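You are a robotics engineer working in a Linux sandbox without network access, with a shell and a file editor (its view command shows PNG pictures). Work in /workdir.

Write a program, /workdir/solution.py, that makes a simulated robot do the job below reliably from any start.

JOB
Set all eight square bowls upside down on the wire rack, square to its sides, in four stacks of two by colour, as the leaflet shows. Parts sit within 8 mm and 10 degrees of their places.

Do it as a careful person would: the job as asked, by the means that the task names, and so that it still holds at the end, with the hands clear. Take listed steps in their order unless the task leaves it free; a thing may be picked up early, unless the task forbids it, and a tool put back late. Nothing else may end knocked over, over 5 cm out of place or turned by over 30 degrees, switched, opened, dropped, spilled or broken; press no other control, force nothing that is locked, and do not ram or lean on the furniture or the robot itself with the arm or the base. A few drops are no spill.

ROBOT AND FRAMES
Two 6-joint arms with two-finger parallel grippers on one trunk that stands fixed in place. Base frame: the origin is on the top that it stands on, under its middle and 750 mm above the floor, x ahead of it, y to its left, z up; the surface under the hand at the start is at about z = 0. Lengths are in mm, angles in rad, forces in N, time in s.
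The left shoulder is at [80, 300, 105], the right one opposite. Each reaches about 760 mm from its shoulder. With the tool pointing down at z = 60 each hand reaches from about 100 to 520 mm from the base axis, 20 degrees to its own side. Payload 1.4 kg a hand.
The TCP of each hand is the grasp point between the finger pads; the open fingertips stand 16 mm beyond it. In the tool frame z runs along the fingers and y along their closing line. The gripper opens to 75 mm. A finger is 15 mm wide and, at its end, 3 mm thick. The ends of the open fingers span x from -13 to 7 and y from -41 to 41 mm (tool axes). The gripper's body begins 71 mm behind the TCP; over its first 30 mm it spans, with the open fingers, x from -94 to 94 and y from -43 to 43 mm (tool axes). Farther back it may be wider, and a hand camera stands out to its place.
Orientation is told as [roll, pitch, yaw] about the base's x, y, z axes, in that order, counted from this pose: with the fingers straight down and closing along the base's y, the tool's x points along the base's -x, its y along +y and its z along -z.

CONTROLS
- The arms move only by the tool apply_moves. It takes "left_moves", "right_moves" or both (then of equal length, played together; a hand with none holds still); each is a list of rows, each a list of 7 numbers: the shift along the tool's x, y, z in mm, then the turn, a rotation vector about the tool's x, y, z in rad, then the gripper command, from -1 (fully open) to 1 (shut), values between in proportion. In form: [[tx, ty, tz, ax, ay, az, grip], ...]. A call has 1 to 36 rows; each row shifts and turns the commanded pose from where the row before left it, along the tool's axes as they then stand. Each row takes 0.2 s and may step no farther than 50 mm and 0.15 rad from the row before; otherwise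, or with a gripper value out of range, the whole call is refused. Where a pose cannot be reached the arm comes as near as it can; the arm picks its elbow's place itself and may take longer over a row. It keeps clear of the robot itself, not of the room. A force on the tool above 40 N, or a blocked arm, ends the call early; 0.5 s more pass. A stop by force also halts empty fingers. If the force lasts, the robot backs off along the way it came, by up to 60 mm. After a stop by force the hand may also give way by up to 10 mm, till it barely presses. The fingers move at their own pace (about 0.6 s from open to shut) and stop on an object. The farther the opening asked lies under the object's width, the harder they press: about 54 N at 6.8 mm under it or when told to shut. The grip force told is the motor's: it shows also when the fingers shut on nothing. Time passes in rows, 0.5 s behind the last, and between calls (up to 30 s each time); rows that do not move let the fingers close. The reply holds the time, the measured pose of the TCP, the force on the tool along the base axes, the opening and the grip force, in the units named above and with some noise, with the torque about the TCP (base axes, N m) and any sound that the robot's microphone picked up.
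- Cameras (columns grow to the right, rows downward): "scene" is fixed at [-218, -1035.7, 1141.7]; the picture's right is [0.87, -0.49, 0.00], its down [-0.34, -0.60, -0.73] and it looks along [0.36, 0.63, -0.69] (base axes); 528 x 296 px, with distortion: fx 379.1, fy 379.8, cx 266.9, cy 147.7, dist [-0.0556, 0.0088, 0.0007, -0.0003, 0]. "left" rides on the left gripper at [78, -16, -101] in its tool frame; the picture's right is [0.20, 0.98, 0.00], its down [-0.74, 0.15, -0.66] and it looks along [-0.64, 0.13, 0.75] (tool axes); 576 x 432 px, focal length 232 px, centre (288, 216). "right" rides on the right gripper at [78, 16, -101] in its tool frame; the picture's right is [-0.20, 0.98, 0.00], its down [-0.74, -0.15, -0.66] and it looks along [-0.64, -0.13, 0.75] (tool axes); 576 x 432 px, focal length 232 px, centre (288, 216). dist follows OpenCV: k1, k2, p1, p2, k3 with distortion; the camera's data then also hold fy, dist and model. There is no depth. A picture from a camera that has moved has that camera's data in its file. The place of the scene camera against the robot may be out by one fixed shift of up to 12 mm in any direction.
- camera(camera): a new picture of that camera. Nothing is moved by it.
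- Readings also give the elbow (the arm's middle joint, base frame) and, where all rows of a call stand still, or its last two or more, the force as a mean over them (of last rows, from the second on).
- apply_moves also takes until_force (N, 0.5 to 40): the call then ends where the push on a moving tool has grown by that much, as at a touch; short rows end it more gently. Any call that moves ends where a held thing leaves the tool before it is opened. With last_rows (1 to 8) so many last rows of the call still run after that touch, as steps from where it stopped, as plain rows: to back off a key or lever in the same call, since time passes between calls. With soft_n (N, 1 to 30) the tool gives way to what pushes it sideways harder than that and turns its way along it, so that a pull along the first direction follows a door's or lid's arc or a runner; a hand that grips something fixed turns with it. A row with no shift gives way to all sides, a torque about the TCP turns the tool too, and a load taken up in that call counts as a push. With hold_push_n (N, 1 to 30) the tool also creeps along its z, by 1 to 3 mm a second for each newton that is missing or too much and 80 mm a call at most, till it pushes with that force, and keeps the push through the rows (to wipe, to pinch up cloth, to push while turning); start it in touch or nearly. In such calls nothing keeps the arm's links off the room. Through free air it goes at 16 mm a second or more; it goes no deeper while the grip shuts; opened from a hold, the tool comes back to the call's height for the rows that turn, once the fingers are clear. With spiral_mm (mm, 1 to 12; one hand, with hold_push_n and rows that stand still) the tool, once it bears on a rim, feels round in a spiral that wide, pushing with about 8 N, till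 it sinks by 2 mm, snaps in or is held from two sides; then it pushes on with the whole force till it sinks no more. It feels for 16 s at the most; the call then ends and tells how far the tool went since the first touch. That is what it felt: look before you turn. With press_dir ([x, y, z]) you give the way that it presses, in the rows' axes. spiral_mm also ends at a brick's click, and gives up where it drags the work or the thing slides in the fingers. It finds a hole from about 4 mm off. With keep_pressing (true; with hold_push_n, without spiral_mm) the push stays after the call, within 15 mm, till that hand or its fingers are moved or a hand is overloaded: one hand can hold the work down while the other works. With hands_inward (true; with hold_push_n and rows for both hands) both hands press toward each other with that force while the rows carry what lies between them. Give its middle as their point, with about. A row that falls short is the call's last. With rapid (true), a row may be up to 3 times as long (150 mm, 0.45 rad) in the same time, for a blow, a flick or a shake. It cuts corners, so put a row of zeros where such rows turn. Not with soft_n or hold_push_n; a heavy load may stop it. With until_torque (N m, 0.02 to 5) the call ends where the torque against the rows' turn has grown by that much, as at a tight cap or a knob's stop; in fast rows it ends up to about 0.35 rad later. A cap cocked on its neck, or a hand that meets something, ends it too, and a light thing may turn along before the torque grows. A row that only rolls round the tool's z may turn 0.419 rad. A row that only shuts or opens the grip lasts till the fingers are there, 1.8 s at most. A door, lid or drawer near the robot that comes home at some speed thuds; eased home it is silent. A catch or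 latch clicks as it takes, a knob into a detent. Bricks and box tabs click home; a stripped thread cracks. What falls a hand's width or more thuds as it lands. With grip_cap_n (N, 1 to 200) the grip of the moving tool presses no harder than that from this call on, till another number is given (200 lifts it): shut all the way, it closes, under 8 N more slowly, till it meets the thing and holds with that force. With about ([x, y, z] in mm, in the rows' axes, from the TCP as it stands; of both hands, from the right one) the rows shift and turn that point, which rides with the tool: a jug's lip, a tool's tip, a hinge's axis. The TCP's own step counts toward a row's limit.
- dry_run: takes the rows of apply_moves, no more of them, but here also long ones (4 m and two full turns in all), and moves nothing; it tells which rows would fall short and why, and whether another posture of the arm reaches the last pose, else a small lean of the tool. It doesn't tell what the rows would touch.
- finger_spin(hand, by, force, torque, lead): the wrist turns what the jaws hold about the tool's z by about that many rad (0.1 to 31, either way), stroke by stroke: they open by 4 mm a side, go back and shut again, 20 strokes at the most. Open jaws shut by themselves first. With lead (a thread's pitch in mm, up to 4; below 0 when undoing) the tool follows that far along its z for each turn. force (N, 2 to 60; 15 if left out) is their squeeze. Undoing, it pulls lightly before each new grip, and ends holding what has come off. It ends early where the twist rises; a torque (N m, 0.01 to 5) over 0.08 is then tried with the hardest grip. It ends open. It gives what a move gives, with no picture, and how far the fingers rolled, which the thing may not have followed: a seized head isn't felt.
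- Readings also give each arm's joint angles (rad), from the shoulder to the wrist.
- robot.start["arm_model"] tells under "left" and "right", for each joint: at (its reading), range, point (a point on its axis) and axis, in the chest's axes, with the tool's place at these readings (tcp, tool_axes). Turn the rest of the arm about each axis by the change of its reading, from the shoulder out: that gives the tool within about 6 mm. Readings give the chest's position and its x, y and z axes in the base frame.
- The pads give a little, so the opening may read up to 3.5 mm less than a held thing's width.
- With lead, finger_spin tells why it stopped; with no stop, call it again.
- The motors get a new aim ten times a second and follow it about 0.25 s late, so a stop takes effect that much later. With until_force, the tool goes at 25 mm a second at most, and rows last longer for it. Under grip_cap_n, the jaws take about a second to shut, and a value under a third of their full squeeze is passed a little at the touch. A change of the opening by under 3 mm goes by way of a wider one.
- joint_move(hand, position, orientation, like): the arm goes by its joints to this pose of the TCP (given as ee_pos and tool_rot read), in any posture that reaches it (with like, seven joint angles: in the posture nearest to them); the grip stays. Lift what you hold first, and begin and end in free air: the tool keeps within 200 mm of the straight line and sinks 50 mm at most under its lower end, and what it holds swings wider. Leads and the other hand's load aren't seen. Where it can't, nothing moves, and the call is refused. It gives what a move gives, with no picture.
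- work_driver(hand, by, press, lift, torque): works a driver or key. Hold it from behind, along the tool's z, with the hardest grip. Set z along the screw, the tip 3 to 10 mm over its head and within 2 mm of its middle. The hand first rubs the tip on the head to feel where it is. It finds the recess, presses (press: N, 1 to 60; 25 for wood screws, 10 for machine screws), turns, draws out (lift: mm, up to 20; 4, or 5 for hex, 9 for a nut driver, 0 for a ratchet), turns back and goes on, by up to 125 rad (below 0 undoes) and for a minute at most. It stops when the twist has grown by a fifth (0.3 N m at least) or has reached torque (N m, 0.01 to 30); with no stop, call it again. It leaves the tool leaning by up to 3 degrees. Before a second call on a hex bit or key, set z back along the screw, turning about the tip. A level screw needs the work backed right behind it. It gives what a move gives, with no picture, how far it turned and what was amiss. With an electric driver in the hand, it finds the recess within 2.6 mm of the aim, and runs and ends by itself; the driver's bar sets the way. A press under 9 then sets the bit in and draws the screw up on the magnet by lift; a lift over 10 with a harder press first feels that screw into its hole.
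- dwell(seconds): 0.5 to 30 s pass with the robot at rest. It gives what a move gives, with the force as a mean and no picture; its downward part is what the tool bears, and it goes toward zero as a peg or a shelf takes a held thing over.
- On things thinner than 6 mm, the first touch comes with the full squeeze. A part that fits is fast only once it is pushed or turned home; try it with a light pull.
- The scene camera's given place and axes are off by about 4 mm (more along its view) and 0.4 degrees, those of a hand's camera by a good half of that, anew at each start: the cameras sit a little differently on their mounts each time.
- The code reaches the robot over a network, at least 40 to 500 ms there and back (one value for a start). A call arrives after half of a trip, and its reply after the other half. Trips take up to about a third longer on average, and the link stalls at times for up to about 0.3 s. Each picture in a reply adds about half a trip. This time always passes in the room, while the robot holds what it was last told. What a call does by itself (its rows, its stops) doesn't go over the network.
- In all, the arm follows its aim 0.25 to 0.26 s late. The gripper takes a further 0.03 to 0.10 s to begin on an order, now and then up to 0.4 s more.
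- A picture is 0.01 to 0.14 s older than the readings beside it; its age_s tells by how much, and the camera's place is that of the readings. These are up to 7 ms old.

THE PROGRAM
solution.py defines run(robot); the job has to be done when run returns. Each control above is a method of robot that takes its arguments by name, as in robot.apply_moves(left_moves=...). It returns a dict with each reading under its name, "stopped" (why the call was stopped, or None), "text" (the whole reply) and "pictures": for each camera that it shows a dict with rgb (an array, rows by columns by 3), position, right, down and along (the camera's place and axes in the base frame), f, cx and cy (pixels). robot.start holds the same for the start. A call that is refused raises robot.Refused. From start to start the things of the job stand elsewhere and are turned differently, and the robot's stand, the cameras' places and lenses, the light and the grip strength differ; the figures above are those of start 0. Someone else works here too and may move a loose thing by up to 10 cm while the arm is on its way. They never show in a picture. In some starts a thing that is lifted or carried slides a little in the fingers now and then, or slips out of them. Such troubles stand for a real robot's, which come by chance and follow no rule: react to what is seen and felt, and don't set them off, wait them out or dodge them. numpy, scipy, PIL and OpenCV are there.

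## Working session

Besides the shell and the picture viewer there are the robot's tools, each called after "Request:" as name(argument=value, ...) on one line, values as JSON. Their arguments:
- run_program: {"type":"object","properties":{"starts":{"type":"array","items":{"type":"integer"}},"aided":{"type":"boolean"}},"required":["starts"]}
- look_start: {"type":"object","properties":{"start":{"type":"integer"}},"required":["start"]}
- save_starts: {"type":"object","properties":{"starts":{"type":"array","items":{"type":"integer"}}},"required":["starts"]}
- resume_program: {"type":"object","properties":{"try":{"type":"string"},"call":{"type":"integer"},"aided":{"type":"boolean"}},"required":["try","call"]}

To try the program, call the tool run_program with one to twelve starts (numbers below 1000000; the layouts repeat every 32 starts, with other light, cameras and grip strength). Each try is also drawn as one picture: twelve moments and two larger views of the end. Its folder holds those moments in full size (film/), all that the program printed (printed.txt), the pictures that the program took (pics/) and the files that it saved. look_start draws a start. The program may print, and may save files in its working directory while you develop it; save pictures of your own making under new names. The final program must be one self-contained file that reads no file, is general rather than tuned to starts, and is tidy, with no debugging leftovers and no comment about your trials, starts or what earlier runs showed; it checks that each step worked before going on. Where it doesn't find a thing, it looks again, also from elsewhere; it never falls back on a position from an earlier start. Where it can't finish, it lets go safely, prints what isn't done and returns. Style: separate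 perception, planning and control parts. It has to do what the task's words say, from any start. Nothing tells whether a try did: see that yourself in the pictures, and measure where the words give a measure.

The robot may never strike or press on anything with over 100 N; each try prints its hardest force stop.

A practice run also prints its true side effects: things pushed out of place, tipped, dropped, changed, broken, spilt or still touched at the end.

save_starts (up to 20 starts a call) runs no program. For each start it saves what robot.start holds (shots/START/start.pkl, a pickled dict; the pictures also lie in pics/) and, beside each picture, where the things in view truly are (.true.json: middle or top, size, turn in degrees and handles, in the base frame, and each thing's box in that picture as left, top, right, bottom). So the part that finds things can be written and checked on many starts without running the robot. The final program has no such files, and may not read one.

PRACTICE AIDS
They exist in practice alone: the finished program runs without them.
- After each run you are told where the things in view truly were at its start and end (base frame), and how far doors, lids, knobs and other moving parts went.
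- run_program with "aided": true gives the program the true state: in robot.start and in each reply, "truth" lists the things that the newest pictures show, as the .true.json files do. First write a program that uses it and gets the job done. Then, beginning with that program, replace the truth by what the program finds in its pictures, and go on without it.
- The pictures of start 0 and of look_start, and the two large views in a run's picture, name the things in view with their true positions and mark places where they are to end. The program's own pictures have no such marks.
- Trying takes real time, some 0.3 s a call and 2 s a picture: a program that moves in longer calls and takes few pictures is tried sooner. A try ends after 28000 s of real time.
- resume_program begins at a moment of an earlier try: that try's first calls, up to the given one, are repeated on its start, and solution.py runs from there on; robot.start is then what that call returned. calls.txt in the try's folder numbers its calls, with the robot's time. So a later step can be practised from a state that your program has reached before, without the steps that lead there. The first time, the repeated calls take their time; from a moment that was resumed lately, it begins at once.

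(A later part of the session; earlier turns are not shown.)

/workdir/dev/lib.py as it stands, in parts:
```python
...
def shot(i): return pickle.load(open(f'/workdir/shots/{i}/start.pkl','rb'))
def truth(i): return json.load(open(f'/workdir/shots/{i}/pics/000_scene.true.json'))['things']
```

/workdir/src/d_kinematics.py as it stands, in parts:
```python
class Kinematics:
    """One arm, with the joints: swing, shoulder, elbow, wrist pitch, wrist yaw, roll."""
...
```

```bash
cd /workdir; cat src/c4_rack.py src/d_kinematics.py src/e_space.py src/g_arm.py; cat dev/lib.py dev/rec.py
```

```text
def rack_lines(eye):
    """The rack's wires and those edges of its bars that face an eye, as ends and radii."""
    lines = [(*ends, WIRE_RADIUS) for ends in RACK_WIRES]
    for bar in RACK_BARS:
        along = np.argmax(bar[1] - bar[0])
        first, second = (along + 1) % 3, (along + 2) % 3
        for i, j in itertools.product((0, 1), repeat=2):
            if (eye[first] > bar[i, first]) == i or (eye[second] > bar[j, second]) == j:
                ends = bar.copy()
                ends[:, first], ends[:, second] = bar[i, first], bar[j, second]
                lines.append((*ends, 0.0))
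    return lines


def rack_profiles(view, pose, reach):
    """For short pieces of the rack's lines: their middles, normals, and how well each pixel offset suits them."""
    pieces = []
    for start, end, radius in rack_lines(inverse(pose)[:3, 3]):
        marks = np.linspace(start, end, int(np.linalg.norm(end - start) / 24) + 1)
        pieces += [np.r_[a, b, radius] for a, b in zip(marks, marks[1:])]
    pieces = np.array(pieces)
    first, last = carry(pose, pieces[:, :3]), carry(pose, pieces[:, 3:6])
    a, b = view.project(first), view.project(last)
    lengths = np.linalg.norm(b - a, axis=1)
    use = (np.minimum(first[:, 2], last[:, 2]) > 30) & (lengths > 4) & view.shows((a + b) / 2, 6)
    pieces, a, b, lengths = pieces[use], a[use], b[use], lengths[use]
    along = unit(b - a)
    normals = np.c_[along[:, 1], -along[:, 0]]
    offsets = np.arange(-reach - 10, reach + 10.1, 0.5)
    spots = (a + b)[:, None] / 2 + (np.minimum(lengths, 30)[:, None] * np.linspace(-0.45, 0.45, 6))[..., None] \
        * along[:, None]
    spots = spots[:, None] + offsets[:, None, None] * normals[:, None, None]
    shades = sample(view.shades, spots).mean(axis=2)
    edges = np.linalg.norm(np.roll(shades, 1, axis=1) - np.roll(shades, -1, axis=1), axis=-1)
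    edges = edges / (edges + 0.06)
    half = np.round(2 * pieces[:, 6] * view.focal[0] / first[use, 2]).astype(int).clip(2, 16) * (pieces[:, 6] > 0)
    rows, columns = np.arange(len(pieces))[:, None], np.arange(len(offsets))
    suits = np.sqrt(edges[rows, (columns - half[:, None]) % len(offsets)]
                    * edges[rows, (columns + half[:, None]) % len(offsets)])
    suits -= ndimage.uniform_filter1d(suits, 25, axis=1)
    suits *= ndimage.minimum_filter1d(view.shows(spots).all(axis=2).astype(np.float32), 9, axis=1)
    weights = np.sqrt(np.minimum(lengths, 30) / 30)[:, None]
    return (pieces[:, :3] + pieces[:, 3:6]) / 2, normals, (weights * suits[:, 20:-20]).astype(np.float32)


def anneal(slopes, profiles, pull, information, blurs, count):
    """The step of a pose that lays most pieces on their peaks, by a search from coarse to fine."""
    random = np.random.default_rng(0)
    middle, rows = profiles.shape[1] // 2, np.arange(len(profiles)) * profiles.shape[1]
    stiffness = slopes.T @ slopes / len(slopes)

    def jitter(normal):
        return random.standard_normal((count, 6)) @ np.linalg.cholesky(np.linalg.inv(normal)).T

    steps = jitter(information + stiffness / (middle / 3) ** 2)
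    for blur in blurs:
        table = ndimage.gaussian_filter1d(ndimage.maximum_filter1d(profiles, 2 * int(blur) + 1, axis=1), blur, axis=1)
        table[:, [0, -1]] = 0
        cells = np.clip((2 * steps @ slopes.T + middle + 0.5).astype(np.int32), 0, 2 * middle)
        scores = table.ravel()[cells + rows].sum(axis=1) - 0.3 * (((steps - pull) @ information) * (steps - pull)).sum(1)
        elite = steps[np.argsort(-scores)[:count // 12]]
        steps = np.resize(elite, (count, 6)) + jitter(4 * information + stiffness / (0.35 * blur) ** 2)
        steps[:len(elite)] = elite
    return elite[0]


def fit_rack(view, guess, information, reaches=(36, 8)):
    """Moves a guessed rack until its wires and bars lie on lines of the picture."""
    pose = guess
    for reach in reaches:
        points, normals, profiles = rack_profiles(view, pose, reach)
        if len(points) < 12:
            return Fit(guess, 0.0, 0.0, information)
        blurs = np.geomspace(min(reach / 4, 5), 1, 6 + reach // 3)
        profiles[np.abs(points[:, 2] - RACK_WIRES[0, 0, 2]) < 0.01] *= 0.5
        pose = stepped(pose, anneal(view.normal_slopes(pose, points, normals), profiles,
                                    step_between(pose, guess), information, blurs, 150 * reach))
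    for reach in (3, 2, 2):
        points, normals, profiles = rack_profiles(view, pose, reach)
        if len(points) < 12:
            return Fit(guess, 0.0, 0.0, information)
        peaks = np.maximum(profiles - 0.6 * profiles.max(axis=1, keepdims=True), 1e-6)
        gaps = peaks @ np.arange(-reach, reach + 0.1, 0.5) / peaks.sum(axis=1)
        weights = np.clip(profiles.max(axis=1) / 0.2, 0, 1) ** 2
        step, normal = robust_step(view.normal_slopes(pose, points, normals), gaps, weights, 1.2,
                                   step_between(pose, guess), information)
        pose = stepped(pose, step)
    wires = np.abs(points[:, 2] - RACK_WIRES[0, 0, 2]) < 0.01
    peaks = profiles[:, 2 * reach - 1:2 * reach + 2].mean(axis=1)
    scores = [peaks[group].sum() / (group.sum() + 15) for group in (wires, ~wires)]
    return Fit(pose, len(points) / 300, 0.25 * scores[0] + 0.75 * scores[1], normal)
class Kinematics:
    """One arm, with the joints: swing, shoulder, elbow, wrist pitch, wrist yaw, roll."""

    def __init__(self, start, hand):
        model = start["arm_model"][hand]
        used = [0, 1, 3, 4, 5, 6]
        chest = np.array(start["chest position"]).round()
        points = np.array(model["point"])[used] + chest
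        axes = unit(np.array(model["axis"])[used])
        reads, ranges = np.array(model["at"])[used], np.array(model["range"])[used]
        tool = frame(np.array(model["tool_axes"]).T, np.array(model["tcp"]) + chest)
        wrist = points[5] + axes[5] * ((points[4] - points[5]) @ axes[5])
        self.base = np.r_[points[0, :2], points[1, 2]]
        self.reach = np.linalg.norm(points[1, :2] - points[0, :2])
        self.upper = np.linalg.norm(points[2] - points[1])
        self.fore = np.linalg.norm(points[3] - points[2])
        self.neck = np.linalg.norm(wrist - points[3])
        self.wrist_in_tool = carry(inverse(tool), wrist) * [1, 0, 1]
        sense = np.sign([axes[0, 2], 1, 1, 1, -axes[4] @ tool[:3, 0], axes[5] @ tool[:3, 2]])
        ends = self.joints(tool)[:, None] + sense[:, None] * (ranges - reads[:, None])
        self.low, self.high = ends.min(axis=1), ends.max(axis=1)
        self.low[2] = max(self.low[2], 0.15)

    def joints(self, poses):
        """Joint angles for tool poses; NaN where the arm is too short."""
        rot, pos = poses[..., :3, :3], poses[..., :3, 3]
        wrist = pos + rot @ self.wrist_in_tool - self.base
        swing = np.arctan2(wrist[..., 1], wrist[..., 0])
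        out = np.stack([np.cos(swing), np.sin(swing), 0 * swing], -1)
        side = np.stack([-np.sin(swing), np.cos(swing), 0 * swing], -1)
        along = rot[..., 2]
        yaw = np.arcsin(np.clip((along * side).sum(-1), -1, 1))
        pitch = (np.arctan2((along * out).sum(-1), along[..., 2]) + np.pi / 2) % (2 * np.pi) - np.pi / 2
        hinge = np.cos(pitch)[..., None] * out - np.sin(pitch)[..., None] * np.array([0, 0, 1.0])
        roll = np.arctan2(-(rot[..., 1] * hinge).sum(-1), (rot[..., 0] * hinge).sum(-1))
        r = np.hypot(wrist[..., 0], wrist[..., 1]) - self.reach - self.neck * np.sin(pitch)
        z = wrist[..., 2] - self.neck * np.cos(pitch)
        bend = (r * r + z * z - self.upper ** 2 - self.fore ** 2) / (2 * self.upper * self.fore)
        elbow = np.where(np.abs(bend) <= 1, np.arccos(np.clip(bend, -1, 1)), np.nan)
        shoulder = np.arctan2(r, z) - np.arctan2(self.fore * np.sin(elbow), self.upper + self.fore * np.cos(elbow))
        return np.stack([swing, shoulder, elbow, pitch - shoulder - elbow, yaw, roll], -1)

    def chain(self, joints):
        """Shoulder, elbow and wrist points, the wrist yaw's axis and the tool's pose."""
        swing, shoulder, elbow, pitch, yaw, roll = np.moveaxis(np.asarray(joints, float), -1, 0)[..., None]
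        out = np.concatenate([np.cos(swing), np.sin(swing), 0 * swing], -1)
        side = np.concatenate([-np.sin(swing), np.cos(swing), 0 * swing], -1)

        def leaning(angle):
            return np.sin(angle) * out + np.cos(angle) * np.array([0, 0, 1.0])

        pitch = shoulder + elbow + pitch
        points = [self.base + self.reach * out]
        for length, angle in ((self.upper, shoulder), (self.fore, shoulder + elbow), (self.neck, pitch)):
            points.append(points[-1] + length * leaning(angle))
        hinge = leaning(pitch + np.pi / 2)
        along = np.cos(yaw) * leaning(pitch) + np.sin(yaw) * side
        x_axis = np.cos(roll) * hinge + np.sin(roll) * np.cross(along, hinge)
        poses = np.zeros(out.shape[:-1] + (4, 4))
        poses[..., :3, :3] = np.stack([x_axis, np.cross(along, x_axis), along], -1)
        poses[..., :3, 3] = points[-1] - poses[..., :3, :3] @ self.wrist_in_tool
        poses[..., 3, 3] = 1
        return points, hinge, poses

    def pose(self, joints):
        return self.chain(joints)[2]

    def slack(self, joints):
        """The least distance of any joint from an end of its range."""
        return np.nan_to_num(np.minimum(joints - self.low, self.high - joints).min(-1), nan=-1.0)
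ARM_BALLS = 10


def hand_balls(hand, opening):
    """Balls (x, y, z, radius) that cover a hand, in its tool frame."""
    side = -1 if hand == "left" else 1
    balls = [(x, y, -86, 27) for x in (-68, -20) for y in (-22, 22)]
    balls += [(-44, 0, -118, 32), (-44, 0, -150, 32), (88, 18 * side, -112, 20)]
    balls += [(x, 0.2 * x * side, -114, 11) for x in (0, 20, 40, 60)]
    for x, out, z, radius in ((0, 1, 11, 6), (-8, 2, 5, 7), (0, 2, -2, 7), (-17, 3, -8, 8), (-2, 3, -15, 9),
                              (-27, 5, -20, 9), (-3, 7, -31, 11), (-22, 7, -33, 12), (-40, 8, -37, 12),
                              (-7, 12, -54, 16), (-32, 12, -56, 16), (-55, 12, -56, 16)):
        balls += [(x, way * (opening / 2 + out), z, radius) for way in (1, -1)]
    return np.array(balls, float)


def bowl_balls(pose):
    """Balls that cover a bowl."""
    middles = [(0, 0, 0)] + [(x, y, 5) for x in (-22, 22) for y in (-22, 22)]
    middles += [(x, y, 5) for x, y in ((26, 0), (-26, 0), (0, 26), (0, -26))]
    return np.c_[carry(pose, middles), [26] + [26] * 8]


def arm_balls(kinematics, joints, on_hand):
    """Balls that cover the arm and what its hand bears, for any number of postures."""
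    (shoulder, elbow, knuckle, wrist), hinge, poses = kinematics.chain(joints)
    spots = [(shoulder + (elbow - shoulder) * t, 46) for t in (0.5, 0.75)]
    spots += [(elbow + (knuckle - elbow) * t, r) for t, r in ((0, 60), (0.25, 66), (0.5, 56), (0.75, 46), (1, 42))]
    spots += [(wrist - 48 * hinge, 38), (0.5 * (wrist + knuckle) - 25 * hinge, 36), (wrist, 34)]
    hand = np.einsum("...ij,nj->...ni", poses[..., :3, :3], on_hand[:, :3]) + poses[..., None, :3, 3]
    middles = np.concatenate([np.stack([spot for spot, _ in spots], -2), hand], -2)
    return middles, np.r_[[radius for _, radius in spots], on_hand[:, 3]]


def box_distance(points, pose, low, high):
    local = (points - pose[:3, 3]) @ pose[:3, :3]
    beyond = np.maximum(np.asarray(low) - local, local - np.asarray(high))
    return np.linalg.norm(np.maximum(beyond, 0), axis=-1) + np.minimum(beyond.max(axis=-1), 0)


def ball_distance(points, middles, radii):
    squares = (points ** 2).sum(-1)[..., None] - 2 * points @ middles.T + (middles ** 2).sum(-1)
    return (np.sqrt(np.maximum(squares, 0)) - radii).min(axis=-1)


def bowl_distance(points, pose):
    """About how far points are from a bowl, taken as solid."""
    local = (points - pose[:3, 3]) @ pose[:3, :3]
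    squares = local[..., :2] ** 2
    out = (0.5 * (np.sqrt((squares ** 2).sum(-1)) + squares.sum(-1))) ** 0.5
    out = out - np.clip(44 + 0.35 * local[..., 2], 36, 49)
    up = np.abs(local[..., 2]) - BOWL_HEIGHT / 2
    return np.hypot(np.maximum(out, 0), np.maximum(up, 0)) + np.minimum(np.maximum(out, up), 0)


class Space:
    """The room that one arm has: solids are functions that give the distance of points from a thing."""

    def __init__(self, kinematics, on_hand, solids):
        self.kinematics, self.on_hand, self.solids = kinematics, on_hand, solids

    def room(self, joints):
        """For each posture, the least gap in mm between the arm and anything else."""
        middles, radii = arm_balls(self.kinematics, np.nan_to_num(joints), self.on_hand)
        gaps = middles[..., 2].copy()
        for solid in self.solids:
            np.minimum(gaps, solid(middles), out=gaps)
        gap = (gaps - radii).min(axis=-1)
        hand, base = middles[..., ARM_BALLS:, :], self.kinematics.base
        for own, radius in ((base - [0, 0, 30], 50), (middles[..., :1, :], 30), (middles[..., 1:2, :], 30)):
            gap = np.minimum(gap, (np.linalg.norm(hand - own, axis=-1) - radii[ARM_BALLS:]).min(axis=-1) - radius)
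        wrist = middles[..., ARM_BALLS - 1, :2] - base[:2]
        ahead = wrist[..., 0] * np.cos(joints[..., 0]) + wrist[..., 1] * np.sin(joints[..., 0])
        return np.nan_to_num(np.minimum(gap, ahead - 55), nan=-100.0)

    def route(self, start, goal, margin=35.0):
        """Postures that lead from start to goal with as much room as can be had, and that least room."""
        low, high = self.kinematics.low + 0.06, self.kinematics.high - 0.06
        shares = np.linspace(0, 1, 28)[:, None]
        bows = np.sin(np.pi * shares * [1, 2, 3]) / [1, 2, 3]
        direct = start + shares * (goal - start)
        end_room = self.room(np.array([start, goal]))
        wanted = np.minimum(margin, np.minimum(end_room[0] + 250 * shares, end_room[1] + 250 * (1 - shares)))[:, 0]

        def judge(bends):
            paths = np.clip(direct + bows @ bends, np.minimum(low, direct), np.maximum(high, direct))
            lack = np.maximum(wanted - self.room(paths), 0)
            length = np.linalg.norm(np.diff(paths, axis=-2) * [3, 3, 2, 1, 1, 0.6], axis=-1).sum(-1)
            return length + 0.02 * (lack ** 2).mean(-1) + 0.1 * lack.max(-1), lack.max(-1), paths

        random = np.random.default_rng(0)
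        best, width = np.zeros((3, 6)), np.full((3, 6), 0.45)
        for _ in range(10):
            if judge(best)[1] < 3:
                break
            bends = np.concatenate([best[None], best + width * random.standard_normal((70, 3, 6))])
            elite = bends[np.argsort(judge(bends)[0])[:8]]
            best, width = elite[0], 0.5 * width + 0.5 * elite.std(axis=0)
        path = judge(best)[2]
        return path, (self.room(path) - np.minimum(end_room.min(), 0)).min()
class Setback(Exception):
    """A step did not go as planned; what was seen and felt decides how to go on."""


class Arm:
    """Moves one arm and takes pictures with its camera."""

    FRICTION = np.array([0.004, 0.005, 0.012, 0.002, 0.002, 0.002])

    def __init__(self, robot, hand):
        self.robot, self.hand = robot, hand
        self.kinematics = Kinematics(robot.start, hand)
        self.note(robot.start)
        self.command = None
        self.opening = self.width
        self.way = np.zeros(6)
        view = View(robot.start["pictures"][hand])
        self.white = view.white
        self.told_mount = inverse(self.pose) @ view.pose
        self.mount, _ = find_camera_mount(view, self.pose, self.width)

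    def note(self, reply):
        self.pose = tool_pose(reply, self.hand)
        self.joints = self.kinematics.joints(self.pose)
        self.width = reply[self.hand + "_grip_width"]
        self.angles = reply[self.hand + "_joint angles"]

    def take_stock(self):
        """Makes the commanded pose known, by a move to where the hand is."""
        goal = self.pose
        self.note(self.robot.joint_move(hand=self.hand, position=goal[:3, 3].tolist(),
                                        orientation=tool_angles(goal), like=self.angles))
        self.command = goal

    def play(self, poses, **options):
        """Commands the poses one by one, each a row."""
        grip = float(np.clip(1 - self.opening / 37.5, -1, 1))
        for first in range(0, len(poses), 36):
            chain = [self.command] + list(poses[first:first + 36])
            rows = [step_between(a, b).tolist() + [grip] for a, b in zip(chain, chain[1:])]
            before = self.joints
            reply = self.robot.apply_moves(**{self.hand + "_moves": rows}, **options)
            self.note(reply)
            self.command = chain[-1]
            self.way = np.where(np.abs(self.joints - before) > 0.0007, np.sign(self.joints - before), self.way)
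            if reply["stopped"]:
                self.command = self.pose
                raise Setback(f"the {self.hand} arm was stopped: {reply['stopped']}")

    def glide(self, goal, pace=20.0):
        """Moves the command along a straight line."""
        distance, angle = apart(self.command, goal)
        self.play(straight_line(self.command, goal, int(max(distance / pace, angle / 6)) + 1))

    def follow(self, path):
        """Moves through postures, in rows that are as long as allowed."""
        fine = np.vstack([np.linspace(a, b, 12)[1:] for a, b in zip(path, path[1:])])
        poses, last = [], self.command
        candidates = self.kinematics.pose(fine)
        for pose, following in zip(candidates, candidates[1:]):
            distance, angle = apart(last, following)
            if distance > 40 or angle > 7.5:
                poses.append(pose)
                last = pose
        self.play(poses + [candidates[-1]])

    def settle(self, goal, within=1.0, tries=4):
        """Brings the reading to a pose near by, against the friction of the joints."""
        aim = self.kinematics.joints(goal)
        for _ in range(tries):
            distance, angle = apart(self.pose, goal)
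            if distance < within and angle < within:
                return
            error = aim - self.joints
            reversing = (error * self.way < 0) & (np.abs(error) > 0.0015)
            change = error + 2 * self.FRICTION * np.sign(error) * reversing
            self.way = np.where(reversing, -self.way, self.way)
            self.glide(self.kinematics.pose(self.kinematics.joints(self.command) + change))

    def grip(self, opening, **options):
        self.opening = opening
        self.play([self.command], **options)

    def look(self):
        """A new view, with the camera's pose as calibrated and the hand itself masked."""
        view = View(self.robot.camera(camera=self.hand)["pictures"][self.hand], self.white)
        view.pose = view.pose @ inverse(self.told_mount) @ self.mount
        view.hidden = view.covered([carry(inverse(self.mount), body) for body in hand_bodies(self.width)], 2)
        return view
import glob, pickle, json, sys, time
for _f in sorted(glob.glob('/workdir/src/*.py')):
    exec(compile(open(_f).read(), _f, 'exec'), globals())
np.set_printoptions(precision=3, suppress=True, linewidth=170)
def shot(i): return pickle.load(open(f'/workdir/shots/{i}/start.pkl','rb'))
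def truth(i): return json.load(open(f'/workdir/shots/{i}/pics/000_scene.true.json'))['things']
from lib import *
class Rec:
    """wraps the robot, logs every call"""
    def __init__(s,robot): s._r=robot; s.start=robot.start; s.Refused=robot.Refused; s.log=[]; s.truth=robot.start.get('truth'); s.last=robot.start
    def __getattr__(s,name):
        f=getattr(s._r,name)
        def g(**k):
            r=f(**k); s.log.append((name,k,r))
            if r.get('truth') is not None and name=='camera': s.truth=r['truth']
            if name!='camera':
                s.last=r
                odd=[l for l in r['text'].split('\n') if l.split(':')[0] not in ('clock','chest position','chest axes') and not l.startswith(('left_','right_')) and 'allow a turn' not in l]
                if r['stopped'] or odd: print('!!',len(s.log),name,r['stopped'],odd)
            return r
        return g
    def save(s): pickle.dump((s.start,s.log),open('log.pkl','wb'))
    def up(s): return [(t['centre'],t['yaw'],t['tilt']) for t in s.truth if 'squ' in t['name'] and t['centre'][2]>25]
def cup(beta=.7,k=0,h=9.0):
    R=turn(z=k*np.pi/2)@turn(y=-beta)
    return frame(R[:3,:3],np.array([0,0,h-22])-R[:3,:3]@[4,0,15])
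def pin(side,alpha=0,lean=.3): return shift(0,44.5,18)@turn(x=-lean)@frame(TOOL_DOWN)@turn(z=0 if side>0 else np.pi)@turn(y=alpha)
def deg(v): return np.round(np.asarray(v)*[1,1,1,57.3,57.3,57.3],1)
def bowl_at(p,axis,wall):
    z=unit(axis); y=unit(np.array(wall)-z*(z@wall)); return frame(np.c_[np.cross(y,z),y,z],p)
def resume(robot,run,n):
    """Rec that looks like the earlier run after n calls"""
    start,log=pickle.load(open(f'/workdir/runs/{run}/log.pkl','rb'))
    R=Rec(robot); R.start=start; R.log=log[:n]; return R
def restore(R,arm):
    h=arm.hand
    for name,k,r in R.log:
        if name=='joint_move' and k['hand']==h: arm.command=frame(Rotation.from_euler('xyz',k['orientation']).as_matrix()@TOOL_DOWN,k['position'])
        if name=='apply_moves' and h+'_moves' in k:
            for row in k[h+'_moves']: arm.command=stepped(arm.command,np.array(row[:6])); arm.opening=37.5*(1-row[6])
        if name!='camera': arm.note(r); R.last=r
```

```bash
cd /workdir; cat dev/rack_ba.py dev/rackfit.py dev/search_ho.py solution.py; cat runs/013_start0/calls.txt | head -20; ls runs/013_start0 runs/012_start0; cat shots/0/pics/000_scene.true.json | head -60
```

```text
import sys; sys.path.insert(0,'/workdir/dev')
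from rackfit import *
import lib
V=views('013_start0'); X=pickle.load(open('/tmp/poses.pkl','rb'))
bars=RACK_BARS.copy(); wires=RACK_WIRES.copy()
# parameters: bars: 2x2 cross-section bounds; wires: 2 cross coordinates
idx={}
def par(key): return idx.setdefault(key,len(idx))
def keys(p):
    for w,(a,b) in enumerate(lib.RACK_WIRES):
        ax=np.argmax(np.abs(b-a)); o=[i for i in range(3) if i!=ax]
        if np.allclose(p[o],a[o],atol=1e-6): return [(('w',w,i),i) for i in o]
    for n,bar in enumerate(lib.RACK_BARS):
        ax=np.argmax(bar[1]-bar[0]); o=[i for i in range(3) if i!=ax]
        if bar[0,ax]<p[ax]<bar[1,ax] and all(np.abs(bar[:,i]-p[i]).min()<1e-6 for i in o): return [(('b',n,int(np.abs(bar[:,i]-p[i]).argmin()),i),i) for i in o]
for it,reach in enumerate([4,4,4,3,3,3,3,2,2,2,2,2]):
    rows=[]
    for k,v in enumerate(V):
        if k==15: continue
        pts,nr,pr=rack_profiles(v,X[k],reach)
        peaks=np.maximum(pr-0.6*pr.max(1,keepdims=True),1e-6); gaps=peaks@np.arange(-reach,reach+.1,.5)/peaks.sum(1); w=np.clip(pr.max(1)/.2,0,1)**2/(1+(gaps/(reach*.5))**2)**2
        J=v.normal_slopes(X[k],pts,nr)
        for p,j,g,ww in zip(pts,J,gaps,w): rows.append((k,j,g,ww,[(par(key),j[i]) for key,i in keys(p)]))
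    n=len(idx); N=n+6*len(V); A=np.zeros((len(rows),N)); b=np.array([r[2] for r in rows]); w=np.array([r[3] for r in rows])
    for i,(k,j,g,ww,ps) in enumerate(rows):
        A[i,n+6*k:n+6*k+6]=j
        for q,val in ps: A[i,q]=val
    pri=np.r_[np.full(n,3.),np.full(6*len(V),1e-3)]
    for key in [('b',0,1,1),('b',1,0,1),('b',0,1,2),('b',1,1,2),('b',4,1,0),('b',5,1,0),('b',6,0,0),('b',7,0,0)]: pri[idx[key]]=1e4
    d=np.linalg.solve(A.T@(A*w[:,None])+np.diag(pri),A.T@(w*b))
    for key,q in idx.items():
        if key[0]=='w': lib.RACK_WIRES[key[1],:,key[2]]+=d[q]
        else: lib.RACK_BARS[key[1],key[2],key[3]]+=d[q]
    X=[stepped(x,d[n+6*k:n+6*k+6]) for k,x in enumerate(X)]
    print(it,np.sqrt((w*b*b).sum()/w.sum()).round(2),w.mean().round(3))
print(lib.RACK_BARS.reshape(-1,6).round(1)); print(lib.RACK_WIRES.reshape(-1,6).round(1))
pickle.dump(X,open('/tmp/poses2.pkl','wb'))
grid([draw(V[i],X[i],3)[:700][::-1,::-1] for i in (17,26)],1)
import sys; sys.path.insert(0,'/workdir/dev')
from rec import *
def views(run):
    start,log=pickle.load(open(f'/workdir/runs/{run}/log.pkl','rb'))
    class F: pass
    f=F(); f.start=start; arms={h:Arm(f,h) for h in HANDS}; out=[]; last=start
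    for i,(name,k,r) in enumerate(log):
        if name!='camera': last=r; [a.note(r) for a in arms.values()]; continue
        if k['camera']=='scene': continue
        f.camera=lambda camera: r
        a=arms[k['camera']]; v=a.look(); v.hand=a.hand; v.arm=a; v.n=i+1; v.tool=v.pose@inverse(a.mount); v.truth=r.get('truth'); v.way=a.way; v.reply=last; out.append(v)
    return out

def draw(v,X,sc=1.5,col=(0,0,255),im=None):
    if im is None: im=cv2.resize((255*(v.rgb[...,::-1]/255)**.8).astype('u1'),None,fx=sc,fy=sc,interpolation=cv2.INTER_CUBIC)
    for a,c,r in rack_lines(inverse(X)[:3,3]):
        p=carry(X,np.linspace(a,c,30)); p=p[p[:,2]>20]
        for q in v.project(p): 
            if abs(q).max()<2000: cv2.circle(im,tuple(np.round((q+.5)*sc-.5).astype(int)),1 if sc>2 else 0,col if r==0 else (0,255,255),-1)
    return im
def grid(ims,cols,out='/tmp/a.png'):
    ims=list(ims)
    while len(ims)%cols: ims.append(np.zeros_like(ims[0]))
    cv2.imwrite(out,np.vstack([np.hstack(ims[i:i+cols]) for i in range(0,len(ims),cols)]))
import sys; sys.path.insert(0,'/workdir/dev')
from simple import *
s=shot(0); K={h:Kinematics(s,h) for h in HANDS}
def cup(beta,k=0,h=9.0):
    R=turn(z=k*np.pi/2)@turn(y=-beta)
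    return frame(R[:3,:3],np.array([0,0,h-22])-R[:3,:3]@[4,0,15])
def pin(side,alpha=0): return shift(z=-22)@pinch(side,0.3,alpha)
rng=np.random.default_rng(0)
N=600000
Bs=np.tile(np.eye(4),(N,1,1)); Bs[:,:3,:3]=Rotation.random(N,random_state=1).as_matrix(); Bs[:,:3,3]=rng.uniform([130,-200,90],[420,200,380],(N,3))
def clear(h,q,w,rackx=278):
    m,r=arm_balls(K[h],q,hand_balls(h,w))
    d=np.minimum(m[...,2],box_distance(m,np.eye(4),[rackx,-200,0],[490,230,215]))
    d=np.minimum(d,np.hypot(m[...,0]-55,m[...,1])-40)
    return (d-r).min(-1),m,r
for side in (1,-1):
    qa=K['left'].joints(Bs@pin(side)); qa2=K['left'].joints(Bs@pin(side)@shift(z=-40)); sa=np.minimum(K['left'].slack(qa),K['left'].slack(qa2))
    for k in range(4):
        G=cup(.7,k); qb=K['right'].joints(Bs@G); qb2=K['right'].joints(Bs@shift(z=-50)@G); sb=np.minimum(K['right'].slack(qb),K['right'].slack(qb2))
        i=np.nonzero((sa>.15)&(sb>.15))[0]
        ca,ma,ra=clear('left',qa[i],30); cb,mb,rb=clear('right',qb[i],75); cb2=clear('right',qb2[i],75)[0]
        cc=box_distance(Bs[i,:3,3],np.eye(4),[278,-200,0],[490,230,215])-55
        ok=(ca>20)&(cb>20)&(cb2>20)&(cc>20); i=i[ok]
        if not len(i): print(side,k,'none'); continue
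        mut=(np.linalg.norm(ma[ok][0][:,None]-mb[ok][0][None],axis=-1)-ra[:,None]-rb[None]).min()
        print('side',side,'k',k,len(i),'mutual',round(mut,1))
        score=Bs[i,2,3]+1.0*np.maximum(Bs[i,0,3]-200,0)
        for j in i[np.argsort(score)[:4]]:
            look=(Bs[j]@G)[:3,:3]@[-.64,-.13,.75]
            print('   p',Bs[j,:3,3].round(),'axis',Bs[j,:3,2].round(2),'wall',Bs[j,:3,1].round(2),'look',look.round(2),'qa',qa[j].round(1),'qb',qb[j].round(1))
import sys; sys.path.insert(0,'/workdir/dev')
from rec import *
def run(robot):
    R=Rec(robot); a=Arm(R,'right'); a.take_stock(); K=a.kinematics
    a.glide(shift(z=40)@a.command)
    q=K.joints(shift(335,-200,290)@turn(x=np.pi)@cup(1.0,2,12)); a.follow(np.linspace(K.joints(a.command),q,10))
    out=[]
    seq=[4*i for i in range(1,11)]+[40-4*i for i in range(1,21)]+[-40+4*i for i in range(1,21)]+[40,40,40,0,0,0,30,30,-10,-10,25,20,-15,-20,15]
    for d in seq:
        a.play([K.pose(q+d/1000)]); out.append(np.r_[d,(a.joints-q)*1000])
    np.save('h.npy',out)
1 0.8 s joint_move
2 1.6 s joint_move
3 9.2 s apply_moves
4 9.2 s camera
5 11.5 s apply_moves
6 11.6 s camera
7 14.3 s apply_moves
8 14.3 s camera
9 17.2 s apply_moves
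10 17.2 s camera
11 25.2 s apply_moves
12 26.6 s apply_moves
13 26.7 s camera
14 27.9 s apply_moves
15 28.0 s camera
16 29.2 s apply_moves
17 29.3 s camera
18 30.9 s apply_moves
19 30.9 s camera
20 32.8 s apply_moves
runs/012_start0:
calls.txt
film
film.png
log.pkl
pics
printed.txt
solution.py

runs/013_start0:
calls.txt
film
film.png
log.pkl
pics
printed.txt
solution.py
{"time_s": 0.0, "things": [{"name": "square bowl", "centre": [244.0, 202.0, 22.0], "size": [94.0, 94.0, 44.0], "yaw": -108.0, "tilt": 0, "foot_top_z": [0.0, 44.0], "box": [209, 117, 230, 135]}, {"name": "square bowl", "centre": [445.0, -471.0, 22.0], "size": [94.0, 94.0, 44.0], "yaw": 103.0, "tilt": 0, "foot_top_z": [0.0, 44.0], "box": [335, 201, 365, 228]}, {"name": "square bowl", "centre": [205.0, 362.0, 22.0], "size": [94.0, 94.0, 44.0], "yaw": -33.0, "tilt": 0, "foot_top_z": [0.0, 44.0], "box": [188, 102, 209, 118]}, {"name": "square bowl", "centre": [437.0, -304.0, 22.0], "size": [94.0, 94.0, 44.0], "yaw": -163.0, "tilt": 0, "foot_top_z": [0.0, 44.0], "box": [308, 173, 335, 197]}, {"name": "square bowl", "centre": [383.0, 194.0, 22.0], "size": [94.0, 94.0, 44.0], "yaw": -87.0, "tilt": 0, "foot_top_z": [0.0, 44.0], "box": [237, 109, 258, 127]}, {"name": "square bowl", "centre": [298.0, -298.0, 22.0], "size": [94.0, 94.0, 44.0], "yaw": -50.0, "tilt": 0, "foot_top_z": [0.0, 44.0], "box": [275, 185, 302, 210]}, {"name": "square bowl", "centre": [447.0, 382.0, 22.0], "size": [94.0, 94.0, 44.0], "yaw": -51.0, "tilt": 0, "foot_top_z": [0.0, 44.0], "box": [232, 85, 253, 101]}, {"name": "square bowl", "centre": [305.0, -456.0, 22.0], "size": [94.0, 94.0, 44.0], "yaw": -166.0, "tilt": 0, "foot_top_z": [0.0, 44.0], "box": [300, 214, 330, 242]}, {"name": "bowl leaflet", "centre": [618.0, -416.0, 133.0], "size":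 [420.0, 193.0, 265.0], "yaw": -90.0, "tilt": 0, "foot_top_z": [0.0, 265.0], "box": [328, 105, 448, 242]}, {"name": "wire rack", "centre": [383.0, -38.0, 86.0], "size": [330.0, 211.0, 171.0], "yaw": -90.0, "tilt": 0, "foot_top_z": [0.0, 171.0], "box": [232, 93, 317, 188]}]}
```

View /workdir/start0/pics/000_scene.png

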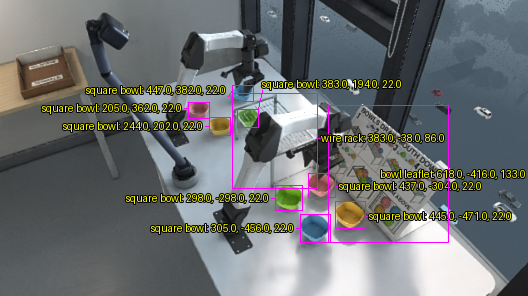

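```bash
cd /workdir; cat > /tmp/l.py <<'E'
import sys; sys.path.insert(0,'/workdir/dev')
from rec import *
for i in range(32):
    t=truth(i)
    b=[x for x in t if 'square' in x['name']]; r=[x for x in t if 'rack' in x['name']][0]; l=[x for x in t if 'leaf' in x['name']][0]
    print(i,len(b),'rack',r['centre'][:2],'leaf',l['centre'][:2],l['yaw'],'L',[tuple(int(v) for v in x['centre'][:2]) for x in b if x['centre'][1]>0],'R',[tuple(int(v) for v in x['centre'][:2]) for x in b if x['centre'][1]<0])
s=shot(0); K=Kinematics(s,'left'); print(K.__dict__)
print(s['arm_model']['left'])
E
python /tmp/l.py
```

```text
0 8 rack [383.0, -38.0] leaf [618.0, -416.0] -90.0 L [(244, 202), (205, 362), (383, 194), (447, 382)] R [(445, -471), (437, -304), (298, -298), (305, -456)]
1 8 rack [383.0, 12.0] leaf [616.0, -350.0] -90.0 L [(300, 286), (251, 435), (458, 320), (434, 460)] R [(422, -405), (436, -238), (245, -230), (254, -420)]
2 8 rack [383.0, -38.0] leaf [617.0, -431.0] -91.0 L [(278, 195), (233, 390), (467, 225), (445, 414)] R [(432, -515), (437, -296), (244, -321), (246, -480)]
3 8 rack [383.0, -38.0] leaf [616.0, -468.0] -91.0 L [(291, 226), (285, 358), (553, 216), (466, 503)] R [(427, -412), (406, -285), (221, -328), (269, -539)]
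4 8 rack [383.0, 62.0] leaf [608.0, -346.0] -85.0 L [(255, 307), (222, 514), (498, 367), (469, 578)] R [(395, -386), (427, -182), (294, -225), (231, -398)]
5 8 rack [383.0, -38.0] leaf [618.0, -416.0] -90.0 L [(240, 219), (243, 387), (457, 263), (481, 419)] R [(395, -529), (400, -364), (233, -319), (263, -480)]
6 8 rack [383.0, -38.0] leaf [618.0, -416.0] -90.0 L [(276, 212), (261, 415), (479, 248), (466, 430)] R [(433, -455), (374, -318), (172, -186), (291, -480)]
7 8 rack [383.0, -38.0] leaf [618.0, -402.0] -89.0 L [(303, 206), (361, 472), (571, 215), (519, 428)] R [(432, -472), (405, -284), (256, -278), (231, -456)]
8 8 rack [383.0, -38.0] leaf [608.0, -379.0] -90.0 L [(224, 224), (248, 363), (476, 268), (408, 484)] R [(428, -418), (442, -292), (296, -319), (265, -451)]
9 8 rack [383.0, -38.0] leaf [613.0, -428.0] -89.0 L [(231, 223), (225, 392), (506, 251), (370, 353)] R [(390, -504), (395, -289), (263, -316), (217, -518)]
10 8 rack [383.0, -38.0] leaf [613.0, -342.0] -87.0 L [(237, 217), (318, 422), (466, 225), (489, 400)] R [(425, -536), (411, -304), (264, -278), (258, -498)]
11 8 rack [383.0, -38.0] leaf [611.0, -441.0] -93.0 L [(241, 236), (231, 423), (498, 234), (426, 495)] R [(404, -538), (432, -295), (277, -298), (232, -447)]
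12 8 rack [383.0, -38.0] leaf [611.0, -434.0] -91.0 L [(277, 228), (221, 420), (470, 313), (471, 500)] R [(394, -457), (421, -294), (231, -290), (235, -482)]
13 8 rack [383.0, -38.0] leaf [614.0, -400.0] -89.0 L [(293, 202), (214, 338), (419, 246), (450, 402)] R [(366, -505), (380, -280), (265, -302), (229, -501)]
14 8 rack [383.0, -38.0] leaf [615.0, -405.0] -91.0 L [(283, 194), (333, 322), (479, 218), (420, 461)] R [(398, -431), (375, -289), (228, -363), (240, -503)]
15 8 rack [383.0, 12.0] leaf [618.0, -366.0] -90.0 L [(369, 288), (263, 434), (510, 265), (415, 420)] R [(430, -423), (424, -243), (250, -329), (235, -477)]
16 8 rack [383.0, -38.0] leaf [607.0, -312.0] -88.0 L [(295, 245), (301, 421), (479, 209), (538, 421)] R [(431, -443), (425, -309), (194, -317), (216, -539)]
17 8 rack [383.0, -38.0] leaf [605.0, -433.0] -91.0 L [(221, 218), (336, 471), (404, 202), (588, 346)] R [(403, -434), (431, -297), (297, -282), (226, -454)]
18 8 rack [383.0, -38.0] leaf [618.0, -416.0] -90.0 L [(291, 228), (297, 369), (473, 248), (430, 479)] R [(404, -457), (443, -271), (300, -286), (220, -453)]
19 8 rack [383.0, 12.0] leaf [604.0, -401.0] -91.0 L [(272, 273), (219, 439), (426, 273), (358, 467)] R [(412, -437), (430, -234), (286, -261), (236, -485)]
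20 8 rack [383.0, -38.0] leaf [618.0, -416.0] -90.0 L [(304, 247), (300, 476), (474, 224), (446, 431)] R [(440, -469), (454, -310), (322, -291), (244, -438)]
21 8 rack [383.0, -38.0] leaf [615.0, -400.0] -90.0 L [(308, 222), (310, 404), (491, 233), (477, 455)] R [(417, -485), (429, -327), (279, -323), (232, -500)]
22 8 rack [383.0, -38.0] leaf [618.0, -416.0] -90.0 L [(277, 258), (292, 403), (460, 216), (503, 362)] R [(431, -515), (418, -307), (220, -289), (287, -493)]
23 8 rack [383.0, 12.0] leaf [610.0, -420.0] -90.0 L [(320, 301), (261, 462), (517, 266), (501, 445)] R [(432, -426), (393, -254), (249, -290), (274, -420)]
24 8 rack [383.0, -38.0] leaf [611.0, -381.0] -92.0 L [(225, 225), (271, 391), (457, 228), (436, 364)] R [(430, -460), (407, -290), (251, -287), (241, -441)]
25 8 rack [383.0, -38.0] leaf [615.0, -371.0] -91.0 L [(291, 195), (243, 384), (511, 222), (445, 440)] R [(383, -459), (421, -295), (236, -296), (232, -493)]
26 8 rack [383.0, -38.0] leaf [618.0, -423.0] -90.0 L [(229, 212), (280, 364), (552, 267), (412, 379)] R [(414, -485), (442, -333), (302, -348), (227, -501)]
27 8 rack [383.0, 12.0] leaf [618.0, -357.0] -90.0 L [(244, 353), (267, 548), (417, 250), (459, 493)] R [(392, -395), (447, -243), (266, -242), (241, -415)]
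28 8 rack [383.0, -38.0] leaf [603.0, -459.0] -91.0 L [(235, 201), (281, 380), (403, 206), (457, 352)] R [(412, -454), (432, -292), (315, -308), (266, -462)]
29 8 rack [333.0, 12.0] leaf [566.0, -363.0] -91.0 L [(225, 260), (268, 407), (378, 254), (421, 401)] R [(385, -476), (333, -272), (197, -255), (175, -489)]
30 8 rack [383.0, -38.0] leaf [615.0, -404.0] -92.0 L [(290, 222), (236, 381), (439, 210), (380, 399)] R [(441, -454), (407, -292), (254, -298), (298, -461)]
31 8 rack [383.0, -38.0] leaf [618.0, -416.0] -90.0 L [(250, 205), (229, 351), (418, 251), (367, 432)] R [(409, -445), (433, -285), (288, -301), (256, -445)]
{'base': array([ 60., 300., 105.]), 'reach': np.float64(20.00099997500125), 'upper': np.float64(264.05940619489394), 'fore': np.float64(252.27782304435718), 'neck': np.float64(73.9358485530186), 'wrist_in_tool': array([ -44.083,    0.   , -166.313]), 'low': array([-3.019, -1.536,  0.15 , -1.296, -1.536, -2.059]), 'high': array([2.583, 2.06 , 2.814, 1.776, 1.536, 2.059])}
{'at': [0.00768, 0.44104, 0.0, 1.28194, 1.42785, 1.55718, 0.01152], 'range': [[-2.58309, 3.01942], [-1.53589, 2.05949], [0.0, 0.0], [0.03491, 3.05433], [-1.53589, 1.53589], [0.03491, 3.10669], [-2.05949, 2.05949]], 'point': [[60.0, 300.0, -40.9], [80.0, 299.8, 0.0], [80.0, 299.8, 0.0], [192.7, 299.0, 238.8], [444.0, 297.0, 260.9], [482.8, 296.8, 186.6], [443.0, 296.6, 151.6]], 'axis': [[0.0, 0.0, -1.0], [0.0076, 1.0, 0.0], [0.0, 0.0, 0.0], [0.0076, 1.0, 0.0], [0.0076, 1.0, 0.0], [0.9999, -0.0076, -0.0092], [0.0094, 0.0136, 0.9999]], 'slides': [False, False, False, False, False, False, False], 'tcp': [397.7, 294.6, 21.1], 'tool_axes': [[-1.0, -0.0038, 0.0094], [-0.0039, 0.9999, -0.0136], [-0.0094, -0.0136, -0.9999]]}
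```

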